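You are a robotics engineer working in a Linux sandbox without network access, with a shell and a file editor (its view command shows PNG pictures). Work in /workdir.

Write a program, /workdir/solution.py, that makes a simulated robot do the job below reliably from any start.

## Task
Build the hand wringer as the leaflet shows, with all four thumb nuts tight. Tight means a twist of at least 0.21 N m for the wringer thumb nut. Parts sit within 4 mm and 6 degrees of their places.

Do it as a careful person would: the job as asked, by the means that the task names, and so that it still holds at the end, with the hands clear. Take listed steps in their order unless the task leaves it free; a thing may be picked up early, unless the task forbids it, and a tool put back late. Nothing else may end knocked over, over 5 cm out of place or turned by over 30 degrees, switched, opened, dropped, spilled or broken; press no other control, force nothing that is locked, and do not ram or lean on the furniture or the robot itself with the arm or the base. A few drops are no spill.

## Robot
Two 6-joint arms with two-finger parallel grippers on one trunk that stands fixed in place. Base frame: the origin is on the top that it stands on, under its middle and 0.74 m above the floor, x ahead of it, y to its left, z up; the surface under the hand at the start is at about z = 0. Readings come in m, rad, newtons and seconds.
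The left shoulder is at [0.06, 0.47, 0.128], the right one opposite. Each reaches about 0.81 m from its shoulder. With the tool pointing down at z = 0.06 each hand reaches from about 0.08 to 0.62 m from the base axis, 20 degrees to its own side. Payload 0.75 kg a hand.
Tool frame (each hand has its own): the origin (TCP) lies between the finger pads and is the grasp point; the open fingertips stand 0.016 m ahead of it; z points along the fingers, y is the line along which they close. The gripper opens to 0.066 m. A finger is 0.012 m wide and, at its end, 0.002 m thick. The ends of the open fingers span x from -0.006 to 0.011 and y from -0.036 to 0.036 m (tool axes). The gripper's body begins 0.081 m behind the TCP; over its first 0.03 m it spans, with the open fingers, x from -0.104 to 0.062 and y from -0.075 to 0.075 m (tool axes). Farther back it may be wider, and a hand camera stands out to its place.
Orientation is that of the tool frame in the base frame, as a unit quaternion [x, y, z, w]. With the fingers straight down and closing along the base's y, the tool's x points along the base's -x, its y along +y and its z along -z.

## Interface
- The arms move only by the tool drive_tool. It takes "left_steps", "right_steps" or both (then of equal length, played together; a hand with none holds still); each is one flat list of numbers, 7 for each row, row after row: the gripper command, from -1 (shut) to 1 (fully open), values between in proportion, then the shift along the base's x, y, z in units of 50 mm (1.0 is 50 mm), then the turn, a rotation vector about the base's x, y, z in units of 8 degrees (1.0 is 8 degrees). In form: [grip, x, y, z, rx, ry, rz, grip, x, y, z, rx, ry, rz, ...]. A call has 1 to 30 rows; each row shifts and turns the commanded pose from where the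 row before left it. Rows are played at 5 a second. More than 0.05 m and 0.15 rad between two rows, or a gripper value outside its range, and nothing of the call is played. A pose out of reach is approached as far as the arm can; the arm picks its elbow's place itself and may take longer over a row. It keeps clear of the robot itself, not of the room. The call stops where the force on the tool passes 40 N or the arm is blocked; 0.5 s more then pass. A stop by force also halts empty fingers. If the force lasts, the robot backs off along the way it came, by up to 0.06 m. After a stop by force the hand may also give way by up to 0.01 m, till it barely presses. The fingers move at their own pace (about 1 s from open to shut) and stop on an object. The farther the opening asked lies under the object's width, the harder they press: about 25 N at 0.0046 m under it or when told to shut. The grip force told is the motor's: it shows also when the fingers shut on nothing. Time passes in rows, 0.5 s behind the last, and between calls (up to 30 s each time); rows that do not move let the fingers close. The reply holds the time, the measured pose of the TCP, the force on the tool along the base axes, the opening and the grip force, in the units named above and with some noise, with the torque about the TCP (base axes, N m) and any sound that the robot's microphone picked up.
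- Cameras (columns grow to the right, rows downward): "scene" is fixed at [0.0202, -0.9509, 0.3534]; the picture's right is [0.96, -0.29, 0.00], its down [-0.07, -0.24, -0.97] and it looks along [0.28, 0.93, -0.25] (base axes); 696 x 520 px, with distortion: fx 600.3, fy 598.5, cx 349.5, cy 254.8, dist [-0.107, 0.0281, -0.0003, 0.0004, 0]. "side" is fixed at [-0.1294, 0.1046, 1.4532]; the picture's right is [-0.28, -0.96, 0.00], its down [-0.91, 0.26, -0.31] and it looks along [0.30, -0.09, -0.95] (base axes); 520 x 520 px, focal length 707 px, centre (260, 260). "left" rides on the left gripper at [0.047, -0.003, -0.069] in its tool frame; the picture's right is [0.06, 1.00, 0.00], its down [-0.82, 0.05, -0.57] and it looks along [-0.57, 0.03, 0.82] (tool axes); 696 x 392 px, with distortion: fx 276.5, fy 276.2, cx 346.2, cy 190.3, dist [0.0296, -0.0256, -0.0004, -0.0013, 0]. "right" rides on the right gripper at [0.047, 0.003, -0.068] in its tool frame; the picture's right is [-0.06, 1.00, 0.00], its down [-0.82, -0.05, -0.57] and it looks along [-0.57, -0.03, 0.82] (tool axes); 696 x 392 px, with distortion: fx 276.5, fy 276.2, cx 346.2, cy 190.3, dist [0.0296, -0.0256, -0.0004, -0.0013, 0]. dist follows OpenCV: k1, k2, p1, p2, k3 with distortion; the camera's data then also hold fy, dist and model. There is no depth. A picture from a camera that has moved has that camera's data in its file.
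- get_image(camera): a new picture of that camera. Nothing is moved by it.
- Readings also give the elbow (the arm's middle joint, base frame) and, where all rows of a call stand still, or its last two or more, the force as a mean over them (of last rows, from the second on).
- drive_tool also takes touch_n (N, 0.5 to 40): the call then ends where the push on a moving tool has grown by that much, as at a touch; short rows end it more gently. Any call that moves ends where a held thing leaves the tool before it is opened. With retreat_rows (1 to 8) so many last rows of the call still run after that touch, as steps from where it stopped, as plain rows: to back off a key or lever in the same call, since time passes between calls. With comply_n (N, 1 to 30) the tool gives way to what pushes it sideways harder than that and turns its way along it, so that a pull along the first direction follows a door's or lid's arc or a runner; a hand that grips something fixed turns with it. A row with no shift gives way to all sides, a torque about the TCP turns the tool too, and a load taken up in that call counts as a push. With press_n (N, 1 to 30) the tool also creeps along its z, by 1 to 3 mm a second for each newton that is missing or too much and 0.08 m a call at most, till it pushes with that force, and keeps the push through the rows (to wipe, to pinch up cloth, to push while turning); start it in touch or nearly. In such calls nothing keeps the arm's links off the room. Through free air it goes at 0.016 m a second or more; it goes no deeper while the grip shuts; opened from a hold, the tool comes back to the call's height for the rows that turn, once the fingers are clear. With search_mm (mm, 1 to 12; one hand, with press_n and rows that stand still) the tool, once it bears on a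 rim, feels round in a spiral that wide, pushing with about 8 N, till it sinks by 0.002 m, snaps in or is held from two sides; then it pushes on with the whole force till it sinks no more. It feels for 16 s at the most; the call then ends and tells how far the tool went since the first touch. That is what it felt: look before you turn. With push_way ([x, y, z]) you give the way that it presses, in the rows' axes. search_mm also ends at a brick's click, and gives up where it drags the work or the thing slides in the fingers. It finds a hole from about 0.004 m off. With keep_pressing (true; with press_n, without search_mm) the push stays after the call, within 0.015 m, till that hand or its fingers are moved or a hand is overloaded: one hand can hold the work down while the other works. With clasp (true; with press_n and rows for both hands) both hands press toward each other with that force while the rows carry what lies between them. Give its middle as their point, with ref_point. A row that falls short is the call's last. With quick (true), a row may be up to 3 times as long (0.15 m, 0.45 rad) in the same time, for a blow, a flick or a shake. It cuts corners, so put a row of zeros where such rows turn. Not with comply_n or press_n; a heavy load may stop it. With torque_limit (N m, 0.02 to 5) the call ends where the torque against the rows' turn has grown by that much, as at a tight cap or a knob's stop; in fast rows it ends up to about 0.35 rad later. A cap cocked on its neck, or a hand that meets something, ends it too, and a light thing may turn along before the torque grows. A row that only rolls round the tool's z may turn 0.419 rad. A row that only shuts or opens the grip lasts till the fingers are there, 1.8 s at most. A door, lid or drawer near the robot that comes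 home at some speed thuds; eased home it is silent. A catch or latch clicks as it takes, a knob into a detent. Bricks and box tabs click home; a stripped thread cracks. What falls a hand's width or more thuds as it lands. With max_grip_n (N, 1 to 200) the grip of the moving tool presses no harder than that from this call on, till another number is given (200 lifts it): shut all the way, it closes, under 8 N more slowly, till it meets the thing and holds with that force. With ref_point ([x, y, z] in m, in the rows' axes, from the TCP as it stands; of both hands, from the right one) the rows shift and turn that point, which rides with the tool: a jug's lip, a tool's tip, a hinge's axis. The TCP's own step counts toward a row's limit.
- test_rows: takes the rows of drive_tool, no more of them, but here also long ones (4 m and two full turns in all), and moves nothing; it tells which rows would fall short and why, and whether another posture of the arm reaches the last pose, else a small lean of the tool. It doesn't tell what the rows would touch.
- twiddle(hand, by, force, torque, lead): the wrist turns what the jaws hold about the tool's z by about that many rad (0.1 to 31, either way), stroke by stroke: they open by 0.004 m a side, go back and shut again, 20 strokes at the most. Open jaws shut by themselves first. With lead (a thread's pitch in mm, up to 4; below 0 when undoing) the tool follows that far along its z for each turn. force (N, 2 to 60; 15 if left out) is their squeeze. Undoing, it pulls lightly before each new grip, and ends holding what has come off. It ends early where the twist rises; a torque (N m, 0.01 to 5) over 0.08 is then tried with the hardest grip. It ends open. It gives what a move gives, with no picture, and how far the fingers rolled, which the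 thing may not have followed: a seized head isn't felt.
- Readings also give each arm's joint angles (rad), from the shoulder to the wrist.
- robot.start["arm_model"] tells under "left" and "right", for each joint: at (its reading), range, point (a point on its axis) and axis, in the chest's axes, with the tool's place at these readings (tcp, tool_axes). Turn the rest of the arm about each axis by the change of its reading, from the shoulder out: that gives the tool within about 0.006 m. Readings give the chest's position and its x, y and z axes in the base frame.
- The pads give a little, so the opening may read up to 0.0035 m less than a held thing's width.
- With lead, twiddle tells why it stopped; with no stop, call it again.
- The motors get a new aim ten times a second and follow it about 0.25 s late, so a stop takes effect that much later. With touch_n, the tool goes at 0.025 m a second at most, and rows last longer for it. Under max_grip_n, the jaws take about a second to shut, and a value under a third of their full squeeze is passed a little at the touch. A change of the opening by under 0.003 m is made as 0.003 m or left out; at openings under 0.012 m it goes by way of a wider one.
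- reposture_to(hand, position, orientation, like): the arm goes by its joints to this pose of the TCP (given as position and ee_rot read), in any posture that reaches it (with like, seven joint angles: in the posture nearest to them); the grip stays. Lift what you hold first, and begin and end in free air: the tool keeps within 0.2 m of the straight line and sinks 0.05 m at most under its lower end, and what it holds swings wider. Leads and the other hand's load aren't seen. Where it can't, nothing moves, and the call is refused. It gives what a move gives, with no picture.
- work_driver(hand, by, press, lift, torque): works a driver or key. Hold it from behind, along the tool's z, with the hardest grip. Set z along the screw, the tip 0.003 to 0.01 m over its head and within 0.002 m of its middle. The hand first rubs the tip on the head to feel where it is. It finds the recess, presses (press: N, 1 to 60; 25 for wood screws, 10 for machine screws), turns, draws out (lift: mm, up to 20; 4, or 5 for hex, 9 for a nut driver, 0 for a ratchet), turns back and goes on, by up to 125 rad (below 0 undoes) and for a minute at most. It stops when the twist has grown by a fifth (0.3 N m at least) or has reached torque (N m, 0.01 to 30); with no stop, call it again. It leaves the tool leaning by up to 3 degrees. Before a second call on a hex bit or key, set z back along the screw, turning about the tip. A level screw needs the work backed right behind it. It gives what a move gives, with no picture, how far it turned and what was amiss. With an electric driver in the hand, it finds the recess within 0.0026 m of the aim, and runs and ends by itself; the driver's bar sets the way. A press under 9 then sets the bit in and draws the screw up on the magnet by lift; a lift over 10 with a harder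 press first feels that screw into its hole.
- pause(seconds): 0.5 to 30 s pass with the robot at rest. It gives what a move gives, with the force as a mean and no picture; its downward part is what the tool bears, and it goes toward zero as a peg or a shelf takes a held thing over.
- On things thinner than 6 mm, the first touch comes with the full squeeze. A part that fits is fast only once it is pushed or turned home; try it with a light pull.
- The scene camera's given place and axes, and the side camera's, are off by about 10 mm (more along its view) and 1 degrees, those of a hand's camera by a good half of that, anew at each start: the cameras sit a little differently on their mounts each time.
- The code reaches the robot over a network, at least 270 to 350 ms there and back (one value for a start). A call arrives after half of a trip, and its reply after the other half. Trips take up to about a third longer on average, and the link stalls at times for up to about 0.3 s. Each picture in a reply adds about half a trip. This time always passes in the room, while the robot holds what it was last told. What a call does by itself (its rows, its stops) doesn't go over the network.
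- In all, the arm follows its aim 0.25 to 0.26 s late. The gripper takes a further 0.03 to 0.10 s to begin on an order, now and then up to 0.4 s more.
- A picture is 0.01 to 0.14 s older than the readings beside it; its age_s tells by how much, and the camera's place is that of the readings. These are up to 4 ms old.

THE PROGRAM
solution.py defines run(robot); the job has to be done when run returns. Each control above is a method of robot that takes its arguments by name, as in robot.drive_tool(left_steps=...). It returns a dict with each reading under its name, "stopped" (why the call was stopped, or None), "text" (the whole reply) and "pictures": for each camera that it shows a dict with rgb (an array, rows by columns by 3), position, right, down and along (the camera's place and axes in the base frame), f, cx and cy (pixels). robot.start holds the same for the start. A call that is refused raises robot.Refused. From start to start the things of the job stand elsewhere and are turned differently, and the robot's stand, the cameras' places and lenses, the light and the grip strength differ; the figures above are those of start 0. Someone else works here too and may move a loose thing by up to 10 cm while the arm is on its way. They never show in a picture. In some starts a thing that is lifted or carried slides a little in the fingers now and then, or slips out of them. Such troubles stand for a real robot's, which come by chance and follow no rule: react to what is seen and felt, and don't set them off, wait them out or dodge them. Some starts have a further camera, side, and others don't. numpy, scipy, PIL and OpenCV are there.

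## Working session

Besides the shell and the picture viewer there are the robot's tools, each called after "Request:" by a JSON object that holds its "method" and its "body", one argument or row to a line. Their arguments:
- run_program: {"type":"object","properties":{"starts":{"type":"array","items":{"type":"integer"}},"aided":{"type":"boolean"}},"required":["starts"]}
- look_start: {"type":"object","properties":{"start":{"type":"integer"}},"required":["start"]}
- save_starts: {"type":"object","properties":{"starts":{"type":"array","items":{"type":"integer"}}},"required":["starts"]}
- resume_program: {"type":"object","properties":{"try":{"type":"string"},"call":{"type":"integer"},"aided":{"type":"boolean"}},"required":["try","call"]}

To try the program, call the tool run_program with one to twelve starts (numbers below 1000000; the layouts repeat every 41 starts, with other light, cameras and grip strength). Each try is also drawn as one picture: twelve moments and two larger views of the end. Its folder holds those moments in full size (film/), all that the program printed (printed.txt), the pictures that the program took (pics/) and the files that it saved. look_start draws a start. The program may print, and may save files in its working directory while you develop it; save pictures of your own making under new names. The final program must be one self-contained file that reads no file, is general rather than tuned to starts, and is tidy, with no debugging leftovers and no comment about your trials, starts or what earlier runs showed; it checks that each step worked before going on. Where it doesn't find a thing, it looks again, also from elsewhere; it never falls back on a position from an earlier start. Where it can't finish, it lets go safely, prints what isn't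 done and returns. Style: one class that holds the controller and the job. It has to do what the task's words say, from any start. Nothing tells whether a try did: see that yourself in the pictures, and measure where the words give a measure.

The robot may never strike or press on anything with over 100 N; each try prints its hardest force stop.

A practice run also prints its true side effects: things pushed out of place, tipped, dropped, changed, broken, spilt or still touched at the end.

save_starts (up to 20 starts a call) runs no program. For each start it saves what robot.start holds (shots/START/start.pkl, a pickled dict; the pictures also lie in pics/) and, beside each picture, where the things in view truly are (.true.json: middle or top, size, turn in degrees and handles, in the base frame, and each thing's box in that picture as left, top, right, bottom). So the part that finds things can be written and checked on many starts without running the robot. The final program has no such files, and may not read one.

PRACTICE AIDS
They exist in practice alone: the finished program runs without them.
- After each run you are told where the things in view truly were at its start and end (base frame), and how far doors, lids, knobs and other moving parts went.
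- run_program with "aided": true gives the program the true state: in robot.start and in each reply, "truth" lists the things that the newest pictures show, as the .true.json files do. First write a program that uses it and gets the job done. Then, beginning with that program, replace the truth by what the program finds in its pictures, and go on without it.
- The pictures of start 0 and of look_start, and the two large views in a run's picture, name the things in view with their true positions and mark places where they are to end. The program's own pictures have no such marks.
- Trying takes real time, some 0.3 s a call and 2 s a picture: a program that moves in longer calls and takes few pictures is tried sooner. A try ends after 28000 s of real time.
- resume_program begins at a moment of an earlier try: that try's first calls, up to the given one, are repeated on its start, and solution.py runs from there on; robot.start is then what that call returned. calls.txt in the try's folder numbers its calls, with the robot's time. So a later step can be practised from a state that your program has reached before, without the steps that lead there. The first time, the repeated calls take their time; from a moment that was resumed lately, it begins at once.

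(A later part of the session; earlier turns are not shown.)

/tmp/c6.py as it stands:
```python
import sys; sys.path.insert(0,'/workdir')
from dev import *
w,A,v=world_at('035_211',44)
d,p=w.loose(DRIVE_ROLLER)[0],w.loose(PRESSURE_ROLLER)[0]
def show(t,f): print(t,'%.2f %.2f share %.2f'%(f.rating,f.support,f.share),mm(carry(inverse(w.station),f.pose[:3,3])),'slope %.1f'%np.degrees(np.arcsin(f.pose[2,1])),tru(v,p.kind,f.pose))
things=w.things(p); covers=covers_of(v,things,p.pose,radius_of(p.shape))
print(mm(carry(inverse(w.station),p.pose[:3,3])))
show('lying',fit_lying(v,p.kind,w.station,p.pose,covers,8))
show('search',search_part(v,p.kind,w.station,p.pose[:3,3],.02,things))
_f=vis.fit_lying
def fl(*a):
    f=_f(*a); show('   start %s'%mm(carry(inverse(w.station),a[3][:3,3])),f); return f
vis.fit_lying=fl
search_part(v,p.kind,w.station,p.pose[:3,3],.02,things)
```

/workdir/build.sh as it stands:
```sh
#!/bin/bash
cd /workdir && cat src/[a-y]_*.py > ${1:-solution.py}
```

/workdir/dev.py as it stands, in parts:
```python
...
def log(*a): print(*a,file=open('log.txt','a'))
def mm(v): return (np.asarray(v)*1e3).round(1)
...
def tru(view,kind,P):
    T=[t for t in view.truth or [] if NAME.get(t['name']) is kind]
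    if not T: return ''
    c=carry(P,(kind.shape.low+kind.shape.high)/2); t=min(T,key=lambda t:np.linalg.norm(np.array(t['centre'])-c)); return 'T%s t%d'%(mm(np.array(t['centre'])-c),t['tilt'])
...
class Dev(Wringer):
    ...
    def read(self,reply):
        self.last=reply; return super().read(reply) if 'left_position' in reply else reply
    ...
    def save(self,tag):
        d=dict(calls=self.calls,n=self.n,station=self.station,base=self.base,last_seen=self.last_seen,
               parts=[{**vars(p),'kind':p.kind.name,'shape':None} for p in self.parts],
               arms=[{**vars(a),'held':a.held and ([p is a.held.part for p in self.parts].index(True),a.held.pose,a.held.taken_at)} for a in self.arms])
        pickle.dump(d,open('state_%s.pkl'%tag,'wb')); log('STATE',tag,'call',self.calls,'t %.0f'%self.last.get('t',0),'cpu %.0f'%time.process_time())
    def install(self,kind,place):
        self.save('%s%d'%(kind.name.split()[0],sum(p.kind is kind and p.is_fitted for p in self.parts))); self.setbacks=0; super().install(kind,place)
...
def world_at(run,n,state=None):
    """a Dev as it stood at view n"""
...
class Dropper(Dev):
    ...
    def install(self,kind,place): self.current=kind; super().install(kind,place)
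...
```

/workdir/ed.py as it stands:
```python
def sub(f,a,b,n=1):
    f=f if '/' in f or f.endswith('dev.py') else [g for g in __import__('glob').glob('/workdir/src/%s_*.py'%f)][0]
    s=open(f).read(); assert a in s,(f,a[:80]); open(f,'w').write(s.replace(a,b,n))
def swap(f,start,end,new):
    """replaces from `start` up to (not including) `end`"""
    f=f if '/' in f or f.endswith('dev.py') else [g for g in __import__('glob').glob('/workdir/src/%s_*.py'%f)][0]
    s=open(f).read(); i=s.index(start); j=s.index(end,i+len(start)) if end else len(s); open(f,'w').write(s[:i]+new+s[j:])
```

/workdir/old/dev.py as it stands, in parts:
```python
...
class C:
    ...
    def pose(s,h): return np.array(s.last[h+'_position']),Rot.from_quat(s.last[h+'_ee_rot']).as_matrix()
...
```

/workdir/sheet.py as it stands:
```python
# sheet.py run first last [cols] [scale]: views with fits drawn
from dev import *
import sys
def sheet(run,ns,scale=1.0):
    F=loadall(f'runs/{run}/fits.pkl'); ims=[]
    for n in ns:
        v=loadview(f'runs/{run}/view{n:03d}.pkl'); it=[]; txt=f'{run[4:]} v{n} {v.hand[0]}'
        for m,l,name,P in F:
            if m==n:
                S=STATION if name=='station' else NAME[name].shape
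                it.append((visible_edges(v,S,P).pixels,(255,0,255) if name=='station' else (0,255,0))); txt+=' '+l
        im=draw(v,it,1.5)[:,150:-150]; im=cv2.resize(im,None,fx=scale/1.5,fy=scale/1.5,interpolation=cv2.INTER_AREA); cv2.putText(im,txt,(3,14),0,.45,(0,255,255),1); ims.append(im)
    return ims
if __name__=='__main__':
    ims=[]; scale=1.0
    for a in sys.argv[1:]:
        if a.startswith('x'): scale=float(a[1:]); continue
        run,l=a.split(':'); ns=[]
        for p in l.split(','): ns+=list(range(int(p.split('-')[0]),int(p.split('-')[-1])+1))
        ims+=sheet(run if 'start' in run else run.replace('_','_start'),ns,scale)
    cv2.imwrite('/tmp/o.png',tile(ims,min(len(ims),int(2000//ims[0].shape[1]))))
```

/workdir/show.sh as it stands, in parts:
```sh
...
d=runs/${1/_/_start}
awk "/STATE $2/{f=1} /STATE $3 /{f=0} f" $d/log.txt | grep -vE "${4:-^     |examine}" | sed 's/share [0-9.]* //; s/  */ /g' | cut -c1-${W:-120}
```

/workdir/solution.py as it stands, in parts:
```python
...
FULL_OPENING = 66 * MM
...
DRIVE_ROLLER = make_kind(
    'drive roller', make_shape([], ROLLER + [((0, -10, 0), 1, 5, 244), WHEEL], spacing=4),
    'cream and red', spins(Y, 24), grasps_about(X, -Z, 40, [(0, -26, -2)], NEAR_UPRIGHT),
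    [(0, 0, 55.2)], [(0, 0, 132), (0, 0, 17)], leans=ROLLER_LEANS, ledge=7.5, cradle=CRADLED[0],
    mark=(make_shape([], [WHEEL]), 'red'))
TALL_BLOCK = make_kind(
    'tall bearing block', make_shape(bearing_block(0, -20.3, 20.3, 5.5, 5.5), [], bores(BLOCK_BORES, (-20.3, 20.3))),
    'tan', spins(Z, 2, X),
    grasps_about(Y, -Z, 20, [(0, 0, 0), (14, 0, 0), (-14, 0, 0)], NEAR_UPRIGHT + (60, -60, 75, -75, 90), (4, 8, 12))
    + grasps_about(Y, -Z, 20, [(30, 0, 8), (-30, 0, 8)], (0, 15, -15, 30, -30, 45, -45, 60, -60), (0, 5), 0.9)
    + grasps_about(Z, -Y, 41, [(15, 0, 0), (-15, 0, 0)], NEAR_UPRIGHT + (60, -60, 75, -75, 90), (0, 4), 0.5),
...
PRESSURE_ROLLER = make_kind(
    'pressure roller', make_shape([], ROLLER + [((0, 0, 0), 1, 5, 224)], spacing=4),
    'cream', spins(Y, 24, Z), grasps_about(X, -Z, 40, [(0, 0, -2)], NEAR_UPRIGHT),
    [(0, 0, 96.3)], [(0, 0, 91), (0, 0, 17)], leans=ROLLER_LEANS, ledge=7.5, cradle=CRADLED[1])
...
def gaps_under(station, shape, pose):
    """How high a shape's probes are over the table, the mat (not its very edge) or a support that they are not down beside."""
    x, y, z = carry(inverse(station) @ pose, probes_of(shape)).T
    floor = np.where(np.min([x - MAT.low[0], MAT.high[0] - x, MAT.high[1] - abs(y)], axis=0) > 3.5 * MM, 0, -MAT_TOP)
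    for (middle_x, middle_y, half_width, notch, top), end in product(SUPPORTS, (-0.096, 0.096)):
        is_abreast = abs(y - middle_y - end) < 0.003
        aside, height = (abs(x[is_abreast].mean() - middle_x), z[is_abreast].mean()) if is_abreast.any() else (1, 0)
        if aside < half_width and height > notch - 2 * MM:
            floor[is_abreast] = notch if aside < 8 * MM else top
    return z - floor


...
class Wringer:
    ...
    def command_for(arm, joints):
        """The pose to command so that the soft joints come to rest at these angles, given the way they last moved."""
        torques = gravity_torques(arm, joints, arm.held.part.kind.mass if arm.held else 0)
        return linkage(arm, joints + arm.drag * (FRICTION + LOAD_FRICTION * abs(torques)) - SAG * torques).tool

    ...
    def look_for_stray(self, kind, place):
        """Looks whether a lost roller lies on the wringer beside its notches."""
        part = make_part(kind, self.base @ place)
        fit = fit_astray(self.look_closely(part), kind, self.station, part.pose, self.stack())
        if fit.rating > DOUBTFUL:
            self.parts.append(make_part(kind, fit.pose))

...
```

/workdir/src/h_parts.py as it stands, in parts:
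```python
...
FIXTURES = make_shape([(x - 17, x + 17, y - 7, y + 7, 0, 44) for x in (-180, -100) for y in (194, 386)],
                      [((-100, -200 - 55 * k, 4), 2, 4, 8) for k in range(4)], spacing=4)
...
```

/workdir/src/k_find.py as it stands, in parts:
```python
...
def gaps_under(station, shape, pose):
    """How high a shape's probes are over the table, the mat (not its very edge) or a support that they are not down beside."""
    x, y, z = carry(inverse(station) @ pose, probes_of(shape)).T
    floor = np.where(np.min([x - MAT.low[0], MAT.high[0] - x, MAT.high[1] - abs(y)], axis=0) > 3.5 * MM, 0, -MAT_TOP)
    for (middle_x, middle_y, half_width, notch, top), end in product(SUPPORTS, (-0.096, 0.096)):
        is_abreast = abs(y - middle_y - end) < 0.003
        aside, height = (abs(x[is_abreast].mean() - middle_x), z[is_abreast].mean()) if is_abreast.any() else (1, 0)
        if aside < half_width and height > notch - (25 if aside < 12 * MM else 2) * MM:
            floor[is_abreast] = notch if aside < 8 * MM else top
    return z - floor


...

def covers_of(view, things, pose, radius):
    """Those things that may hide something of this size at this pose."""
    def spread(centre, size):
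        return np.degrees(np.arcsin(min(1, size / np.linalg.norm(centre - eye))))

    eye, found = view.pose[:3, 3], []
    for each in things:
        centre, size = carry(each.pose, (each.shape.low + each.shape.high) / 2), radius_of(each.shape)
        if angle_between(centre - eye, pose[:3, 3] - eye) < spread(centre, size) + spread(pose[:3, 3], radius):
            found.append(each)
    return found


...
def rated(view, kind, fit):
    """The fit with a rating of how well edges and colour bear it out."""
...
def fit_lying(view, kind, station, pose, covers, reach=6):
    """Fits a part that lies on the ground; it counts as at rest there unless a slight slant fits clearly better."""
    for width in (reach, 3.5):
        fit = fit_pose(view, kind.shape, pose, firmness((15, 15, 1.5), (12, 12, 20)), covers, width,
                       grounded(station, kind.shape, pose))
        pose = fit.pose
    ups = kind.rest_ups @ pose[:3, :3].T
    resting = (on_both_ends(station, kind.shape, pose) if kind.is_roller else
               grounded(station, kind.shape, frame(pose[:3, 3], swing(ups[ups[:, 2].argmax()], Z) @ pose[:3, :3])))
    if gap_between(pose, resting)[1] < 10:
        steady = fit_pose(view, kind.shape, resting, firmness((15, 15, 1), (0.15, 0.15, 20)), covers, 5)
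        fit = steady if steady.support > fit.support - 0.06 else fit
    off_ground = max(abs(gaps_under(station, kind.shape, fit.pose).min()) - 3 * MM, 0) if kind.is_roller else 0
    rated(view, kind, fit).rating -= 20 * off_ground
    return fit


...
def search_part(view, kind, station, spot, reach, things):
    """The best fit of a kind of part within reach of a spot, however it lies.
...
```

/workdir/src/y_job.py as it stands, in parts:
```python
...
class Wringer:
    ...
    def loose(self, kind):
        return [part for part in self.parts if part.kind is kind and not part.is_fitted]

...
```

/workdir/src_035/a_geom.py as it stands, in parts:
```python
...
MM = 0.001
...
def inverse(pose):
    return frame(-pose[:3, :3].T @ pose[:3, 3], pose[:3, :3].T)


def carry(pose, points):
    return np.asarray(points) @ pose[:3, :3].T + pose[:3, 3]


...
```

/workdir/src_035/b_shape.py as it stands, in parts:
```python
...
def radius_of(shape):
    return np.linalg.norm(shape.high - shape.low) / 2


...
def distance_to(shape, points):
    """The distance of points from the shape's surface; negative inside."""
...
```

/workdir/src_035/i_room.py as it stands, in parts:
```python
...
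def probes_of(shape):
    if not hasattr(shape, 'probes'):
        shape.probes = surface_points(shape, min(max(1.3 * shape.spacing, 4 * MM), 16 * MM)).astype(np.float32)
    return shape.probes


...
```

View /tmp/o.png

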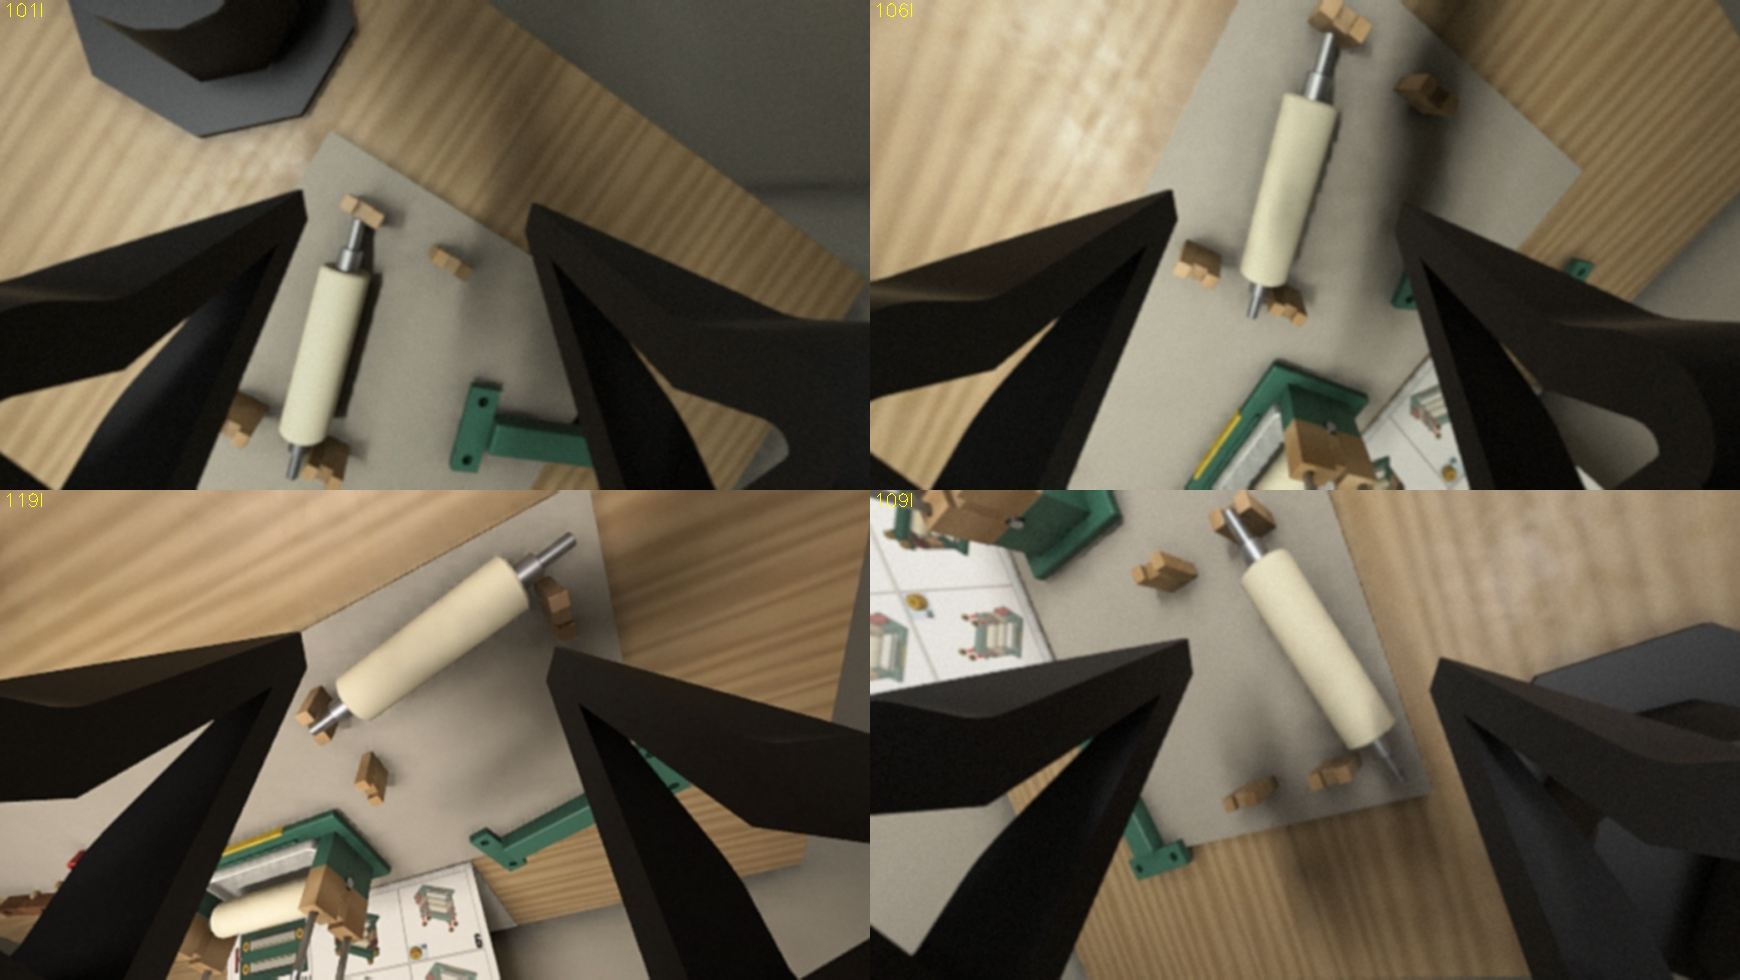

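```bash
cd /workdir && cat > /tmp/e.py <<'E'
from ed import *
sub('k','''if aside < half_width and height > notch - (25 if aside < 12 * MM else 2) * MM:''','''if aside < half_width and height > notch - 2 * MM:''')
sub('k','''    off_ground = max(abs(gaps_under(station, kind.shape, fit.pose).min()) - 3 * MM, 0) if kind.is_roller else 0
    rated(view, kind, fit).rating -= 20 * off_ground
    return fit
''','''    rated(view, kind, fit).rating -= oddness(station, kind.shape, fit.pose) if kind.is_roller else 0
    return fit
''')
sub('k','''def covers_of(''','''def oddness(station, shape, pose):
    """How much a roller's pose is to be doubted because it hovers, or passes through the foot of a cradle."""
    points = carry(inverse(station) @ pose, probes_of(shape))
    inside = np.mean((distance_to(FIXTURES, points) < -2 * MM) & (points[:, 2] < 33 * MM))
    return 20 * max(gaps_under(station, shape, pose).min() - 3 * MM, 0) + min(3 * inside, 0.15)


def covers_of(''')
E
PYTHONPATH=/workdir python /tmp/e.py; python rb.py new -v; cd /tmp; python /tmp/c6.py
```

```text
cradle drive 45 bad 1 rms [2.8 2.1 0.9] rating 0.74
cradle press 8 bad 0 rms [2.6 2.  0.4] rating 0.77
off drive 52 bad 5 rms [3.3 2.3 1.7] rating 0.68
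off press 35 bad 2 rms [3.1 2.5 1.9] rating 0.75
start210 44 drive [290. 291.  34.] [-36.8  -6.7  -1.5] 0.34 -2.5
start212 13 drive [327. 277.  50.] [-22.4  -8.2 -17.5] 0.23 -2.5
start214 89 press [269. 316.  29.] [-2.4  3.3 17.6] 0.61 14.1
start217 109 press [227. 302.  37.] [ 0.2  4.8 -8.2] 0.53 -0.0
start218 45 drive [333. 296.  34.] [37.  55.4 40.9] 0.00 18.3
start218 47 drive [333. 296.  34.] [ 69.2 -14.9  -1.5] 0.00 -2.5
start219 61 drive [416. 244.  39.] [ 1.  -8.4 -5.4] 0.59 -2.5
start90 56 drive [344. 255.  53.] [-92.5  47.   24. ] 0.00 18.1
[-183.1  285.9   42.7]
lying 0.44 0.39 share 0.90 [-181.3  285.5   40.8] slope 0.0 T[1.1 3.8 0.3] t11
search 0.68 0.62 share 0.89 [-181.2  291.9   39.8] slope 0.0 T[ 0.9 -2.6  1.3] t11
   start [-177.4  285.9   19.9] 0.61 0.64 share 0.59 [-178.7  285.5   23. ] slope -1.8 T[-1.5  3.8 18.1] t11
   start [-172.7  296.3   19.9] 0.22 0.24 share 0.57 [-172.3  296.6   19.6] slope -0.0 T[-8.  -7.3 21.5] t11
   start [-181.2  294.9   40.1] 0.55 0.55 share 0.74 [-179.7  295.3   28.7] slope 7.6 T[-0.6 -6.1 12.3] t11
   start [-180.5  292.5   40.1] 0.32 0.29 share 0.77 [-179.6  292.5   37.6] slope 13.7 T[-0.7 -3.2  3.5] t11
   start [-182.4  294.5   40.1] 0.51 0.67 share 0.89 [-179.9  288.7   31.2] slope -0.0 T[-0.3  0.6  9.8] t11
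   start [-171.9  292.7   40.1] 0.17 0.17 share 0.84 [-172.6  293.1   40.4] slope 18.3 T[-7.7 -3.8  0.6] t11
   start [-176.3  282.    19.9] 0.22 0.26 share 0.62 [-177.6  280.6   19.8] slope 0.0 T[-2.6  8.6 21.2] t11
   start [-180.4  294.4   40.1] 0.24 0.22 share 0.83 [-180.4  294.4   32. ] slope 10.5 T[ 0.1 -5.1  9.1] t11
   start [-182.4  291.3   41. ] 0.68 0.62 share 0.89 [-181.2  291.9   39.8] slope 0.0 T[ 0.9 -2.6  1.3] t11
   start [-182.4  291.3   41. ] 0.68 0.62 share 0.89 [-181.2  291.9   39.8] slope -0.0 T[ 0.9 -2.6  1.3] t11
```

```bash
cd /workdir && grep -n "view 5[3-6]" runs/035_start223/log.txt; sed -n 172,186p runs/035_start223/calls.txt | cut -c1-110; cat > /tmp/sol_r1.py <<'E'
import sys; sys.path.insert(0,'/workdir')
from dev import *
def run(robot):
    try:
        w,A,v=world_at('035_223',55); w.robot=robot; w.until=1500; w.n=55
        w.parts=[p for p in w.parts if p.kind is not DRIVE_ROLLER]
        w.read(robot.start)
        for a in w.arms:
            a.held=None; a.opening=FULL_OPENING; a.drag=np.zeros(6); a.command=w.command_for(a,a.joints); a.is_unsure=True
        w.look_for_stray(DRIVE_ROLLER,DRIVE_ROLLER.places[0])
        for k in (DRIVE_ROLLER,TALL_BLOCK,PRESSURE_ROLLER):
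            for p in k.places: w.install(k,p)
        w.save('end')
    except Exception: log(traceback.format_exc())
E
cp /tmp/sol_r1.py solution.py
```

```text
227:     view 53 crept [ 0.  -0.2 -0.1]
242:     view 54 crept [-0.  -0.2  0.1]
245:     view 55 crept [ 0.  -0.3 -0. ]
250:     view 56 crept [-0.2  0.3 -0.1]
172 440.0 s drive_tool
173 442.2 s drive_tool
174 444.0 s drive_tool
175 445.2 s drive_tool
176 446.7 s drive_tool
177 448.6 s drive_tool
178 451.3 s drive_tool
179 453.2 s drive_tool
180 453.6 s get_image
181 461.1 s drive_tool
182 461.5 s get_image
183 466.1 s drive_tool
184 470.4 s drive_tool
185 470.8 s get_image
186 473.5 s drive_tool
```

Request:
{"method": "resume_program", "body": {
  "try": "035_start223",
  "call": 182,
  "aided": true
}}

```text
start 223: the program ran to its end; ended at 853 s after 159 calls; force stops 0; side effects: none; picture: runs/036_start223/film.png
truly, at the start (base frame, m): drip pan middle [0.228, -0.011, 0.018], turned 6.0 degrees; drive roller middle [0.327, 0.277, 0.05], turned -90.0 degrees; pressure roller middle [0.247, 0.29, 0.05], turned -90.0 degrees; tall bearing block middle [0.15, -0.131, 0.01], turned -98.0 degrees; short bearing block middle [0.496, -0.428, 0.019], turned -94.0 degrees; tall bearing block middle [0.158, -0.268, 0.01], turned -167.0 degrees; short bearing block middle [0.513, -0.322, 0.019], turned 77.0 degrees; wringer yoke middle [0.448, 0.28, 0.019], turned -90.0 degrees; rubber buffer middle [0.363, -0.293, 0.019], turned 129.0 degrees; rubber buffer middle [0.451, -0.236, 0.019], turned 66.0 degrees; rubber buffer middle [0.201, -0.333, 0.019], turned 114.0 degrees; rubber buffer middle [0.491, -0.264, 0.019], turned 163.0 degrees; wringer thumb nut middle [0.295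, -0.352, 0.017], turned -26.0 degrees; wringer thumb nut middle [0.411, -0.484, 0.008], turned 139.0 degrees; wringer thumb nut middle [0.393, -0.194, 0.017], turned -136.0 degrees; wringer thumb nut middle [0.225, -0.419, 0.017], turned 103.0 degrees
truly, at the end (base frame, m): drip pan middle [0.424, 0.0, 0.032], turned 90.0 degrees; drive roller middle [0.424, -0.013, 0.064], turned -90.0 degrees; pressure roller middle [0.424, -0.002, 0.105], turned 90.0 degrees; tall bearing block middle [0.424, 0.098, 0.085], turned -90.0 degrees; short bearing block middle [0.496, -0.428, 0.019], turned -94.0 degrees; tall bearing block middle [0.424, -0.099, 0.085], turned -90.0 degrees; short bearing block middle [0.513, -0.322, 0.019], turned 77.0 degrees; wringer yoke middle [0.448, 0.28, 0.019], turned -90.0 degrees; rubber buffer middle [0.363, -0.293, 0.019], turned 129.0 degrees; rubber buffer middle [0.451, -0.236, 0.019], turned 66.0 degrees; rubber buffer middle [0.273, -0.091, 0.019], turned 129.0 degrees; rubber buffer middle [0.491, -0.264, 0.019], turned 163.0 degrees; wringer thumb nut middle [0.295, -0.352, 0.017], turned -26.0 degrees; wringer thumb nut middle [0.411, -0.484, 0.008], turned 139.0 degrees; wringer thumb nut middle [0.393, -0.194, 0.017], turned -136.0 degrees; wringer thumb nut middle [0.225, -0.419, 0.017], turned 103.0 degrees
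```

```bash
cd /workdir && grep -vE "^     " runs/036_start223/log.txt | sed 's/share [0-9.]* //; s/  */ /g' | cut -c1-130 | head -70
```

```text
STATE drive0 call 26 t 464 cpu 1
 plan drive roller left cost 1.98 [447.3 -1.4 70.2] up [-0.05 0. 1. ] lean 25 w40 cpu 0.5
 examine v57 drive roller True 0.62 [0.1 0.1 0.1] [-0. 0. -0.4]
 confirm v58 drive roller True 0.47 [0. 0. 0.] [0. 0. 0.]
 grip v59l 0.59 [-0.5 0.2 -2.4] [-0. 1.9 -0.1] T[-5.1 4.6 -0.4] t40
 grip v60l 0.58 [0. 0. 0.1] [ 0.1 -0.1 0.1] T[-5.1 6.1 -0.5] t58
 aim v60 [ 0.6 0.9 -0.3] [0.1 0. 0.1] lean 38 off [ 49.6 -14.8 -2.8]
 entry [-0.5 -0.1 -0.4] [ 0. -0.1 0. ]
 grip v61l 0.66 [ 0. -0.1 -0. ] [0. 0.5 0. ] T[-5.6 4.1 -0.1] t59
 lowered True [-0.5 -0.9 1.2] [ 0.3 -0.3 0.1]
 inplace v62 True 0.55 [ 0.9 -0.2 -0.5] [ 0.1 -0. 0.1] T[-4.4 5.3 -0.2] t34
STATE tall0 call 51 t 525 cpu 5
 plan tall bearing block left cost 10.44 [ 152.2 -130.8 10.4] up [0. 1. 0.] lean 30 w41 cpu 6.6
 examine v63 tall bearing block True 0.67 [ 2.2 -0.2 -1.6] [-0.1 -0. -0.2]
 grip v64l 0.63 [-0.5 -0. 0.3] [ 0.4 -0.1 0.7] T[-4.8 0.5 1.2] t90
 relay to [279.8 86.7 49. ] up [ 1. 0. -0.] lean 60
 grip v65l 0.70 [-0. -0. 0.3] [-0.1 0.3 -0.1] T[-5.3 3.1 -0.8] t91
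 examine v66 tall bearing block True 0.84 [-0.9 -1.1 0.5] [ 0.2 -0.2 -0.3]
 plan tall bearing block left cost 2.80 [279. 84.6 49.5] up [ 1. 0. -0.] lean 45 w20 cpu 0.1
 examine v67 tall bearing block True 0.77 [ 1.4 0.3 -0.5] [ 0. 0.1 -0.3]
 grip v68l 0.59 [ 0.5 0.3 -0.6] [0.4 0.2 0.5] T[-6.5 3.9 -0.7] t90
 grip v69l 0.70 [-0.1 -0.2 -0.1] [ 0.1 -0.2 0.2] T[-4.2 5.1 0.4] t180
 aim v69 [-1.3 -0. -0.8] [ 0. -0.2 0. ] lean 45 off [-15.7 -52.2 -0.3]
 entry [ 0.4 -0.2 -1.3] [-0.1 -0.1 0.2]
 grip v70l 0.69 [-0. -0.2 -0. ] [0.1 0. 0.4] T[-5.3 4.6 -0.4] t180
 entered True [0.2 0.3 1.2] [ 0.3 0.1 -0.3] calls 2
 FEEL [-0.2 -1. 7. ] [-0. -0.4 -0.4] -> [-1.3 -0.9 1.2] [ 0.1 0.2 -0.4]
 grip v71l 0.77 [0.9 0.1 1.8] [-0.1 3.1 -0.3] T[-5.8 4.5 2.3] t179
 lowered True [ 0.7 0.4 -0.8] [-0.3 2.8 -0.1]
 inplace v73 True 0.64 [-0.2 1.1 0.7] [ 0.9 -0.3 0.2] T[-5.9 4.9 -0.3] t180
STATE tall1 call 95 t 638 cpu 17
 SETBACK no hand can get at a tall bearing block
NOTE makeroom tall bearing block
 examine v74 tall bearing block True 0.70 [-2.8 -1.3 1.1] [ 0. -0. -0.]
NOTE aside rubber
 plan rubber buffer right cost 1.23 [ 201.3 -334.9 18.7] up [-0. -0. 1.] lean 0 w18 cpu 2.3
 examine v75 rubber buffer True 0.95 [-0.4 0.3 -0.1] [ 0. -0. 0.]
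 grip v76r 0.74 [-0. -0.5 0.4] [0.4 0.8 0. ] T[-0.5 1.9 1.3] t1
 relay to [277.4 -93.3 18.8] up [0. 0. 1.] lean 0
 grip v77r 0.76 [-0.1 -0. 0.3] [0.2 0.5 0. ] T[-4.6 2.7 0.7] t0
 examine v78 rubber buffer True 0.97 [-0.4 -0.4 -0.1] [-0.2 0.2 0. ]
 plan tall bearing block right cost 10.67 [ 158.4 -269.3 10.2] up [-0. 1. 0.] lean 30 w41 cpu 6.4
 examine v79 tall bearing block True 0.81 [ 0.3 0.6 -0.1] [0. 0. 0.1]
 grip v80r 0.77 [-0.3 -0.7 -0.3] [0.8 0.3 0.4] T[-0.7 0.8 -0.5] t90
 relay to [238.6 -2.7 49. ] up [ 1. 0. -0.] lean 60
 grip v81r 0.70 [-0. 0.1 0.1] [-0.1 -0. 0.1] T[-6. 2.1 -1.3] t90
 examine v82 tall bearing block True 0.82 [-0.2 0.1 0.8] [-0. -0.4 -0. ]
 plan tall bearing block right cost 3.06 [237.7 -2.5 49.9] up [ 1. -0. 0.] lean 53 w20 cpu 0.3
 examine v83 tall bearing block True 0.78 [ 0.8 -0.4 -0.4] [-0.1 0.1 -0.1]
 grip v84r 0.65 [ 0.3 -0.2 0. ] [-0.6 -0.2 -0.6] T[-5.7 2.3 -0.3] t90
 grip v85r 0.78 [0.1 0. 0. ] [ 0.1 0. -0.2] T[-4.4 5.6 -0.6] t1
 aim v85 [-0.3 -0.3 -0.3] [0. 0. 0.1] lean 37 off [ 0.2 27.2 -1.3]
 entry [-0.1 -0.3 1. ] [ 0.2 -0.1 -0.1]
 grip v86r 0.74 [ 0.1 -0.1 -0.2] [0. 0. 0.2] T[-4.3 5.8 0.2] t0
 entered True [-0.7 0.1 0.1] [0.2 0.2 0. ] calls 2
 grip v87r 0.77 [0. 0. 0.1] [ 0.2 0.1 -0.1] T[-3.8 5.2 0.4] t0
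 lowered True [-0.1 -0.3 0.6] [ 0. -0.2 0.3]
 inplace v89 True 0.68 [-0.2 -1.1 -0.1] [-0.2 0.4 0.1] T[-4.3 4.7 -0.3] t0
STATE pressure0 call 155 t 785 cpu 39
 plan pressure roller left cost 0.87 [256.9 284.8 50.8] up [-0.04 0. 1. ] lean 15 w40 cpu 0.1
 examine v90 pressure roller True 0.58 [-1.3 1.8 -1. ] [-0. 0. -0.1]
 confirm v91 pressure roller True 0.34 [0. 0. 0.] [0. 0. 0.]
 grip v92l 0.56 [ 0. 0.1 -1.9] [-0.1 -0.4 0.4] T[-8.1 4. -1. ] t11
 grip v93l 0.61 same T[-4. 3.7 -0.4] t15
 aim v93 [-0.1 -0.4 0.4] [-0.1 -0. -0. ] lean 33 off [-51.6 -30.5 16.2]
 entry [-0.3 -0.6 0.8] [-0.1 -0. -0.3]
 grip v94l 0.55 [-0. 0. -0.1] [ 0. -0.3 -0.1] T[-4.6 3.7 -0.7] t16
 lowered True [ 0.1 -0. 1. ] [-0. -0. 0.4]
 inplace v95 True 0.63 [ 1.1 -1.8 0.3] [ 0. -0. 0.] T[-4.6 3.3 -0.3] t11
STATE end call 183 t 852 cpu 42
```

```bash
cd /tmp && cp /workdir/runs/035_start223/state_cal.pkl /workdir/runs/036_start223/ 2>/dev/null; cat > /tmp/c7.py <<'E'
import sys; sys.path.insert(0,'/workdir')
from dev import *
w,A,v=world_at('036_223',90)
p=w.loose(PRESSURE_ROLLER)[0]
def show(t,f): print(t,'%.2f %.2f share %.2f odd %.2f'%(f.rating,f.support,f.share,oddness(w.station,p.shape,f.pose)),mm(carry(inverse(w.station),f.pose[:3,3])),'slope %.1f'%np.degrees(np.arcsin(f.pose[2,1])),tru(v,p.kind,f.pose))
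things=w.things(p); covers=covers_of(v,things,p.pose,radius_of(p.shape))
print(mm(carry(inverse(w.station),p.pose[:3,3])), w.station[:3,3])
show('lying',fit_lying(v,p.kind,w.station,p.pose,covers,8))
show('search',search_part(v,p.kind,w.station,p.pose[:3,3],.02,things))
E
python /tmp/c7.py; cd /workdir; python sheet.py 036_223:90-91
```

```text
[-175.6  287.7   41.8] [ 0.429 -0.005  0.009]
lying 0.59 0.48 share 0.91 odd 0.00 [-176.9  289.5   40.8] slope 0.0 T[-8.6  3.4  0.3] t11
search 0.59 0.49 share 0.91 odd 0.00 [-176.9  289.6   40.8] slope -0.0 T[-8.6  3.4  0.2] t11
```

View /tmp/o.png

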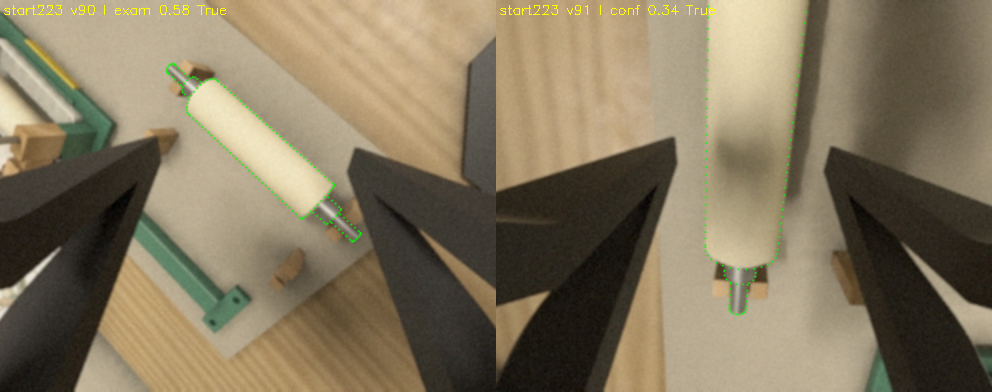

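```bash
cd /workdir && ./build.sh && rm -rf src_037 && cp -r src src_037 && awk 'length>130' solution.py; python -c "
import ast,sys; s=open('solution.py').read(); ast.parse(s); import solution; print(len(s.splitlines()))"; python -m pyflakes solution.py 2>&1 | head; grep -n "open(\|pickle\|truth\|import " solution.py; rm -f log.txt fits.pkl
```

```text
2338
python3.13: No module named pyflakes
2:from collections import Counter
3:from contextlib import contextmanager
4:from functools import cache, partial
5:from itertools import islice, product, tee
6:from types import SimpleNamespace as Record
8:import cv2
9:import numpy as np
10:from scipy.optimize import least_squares
11:from scipy.spatial.transform import Rotation
```

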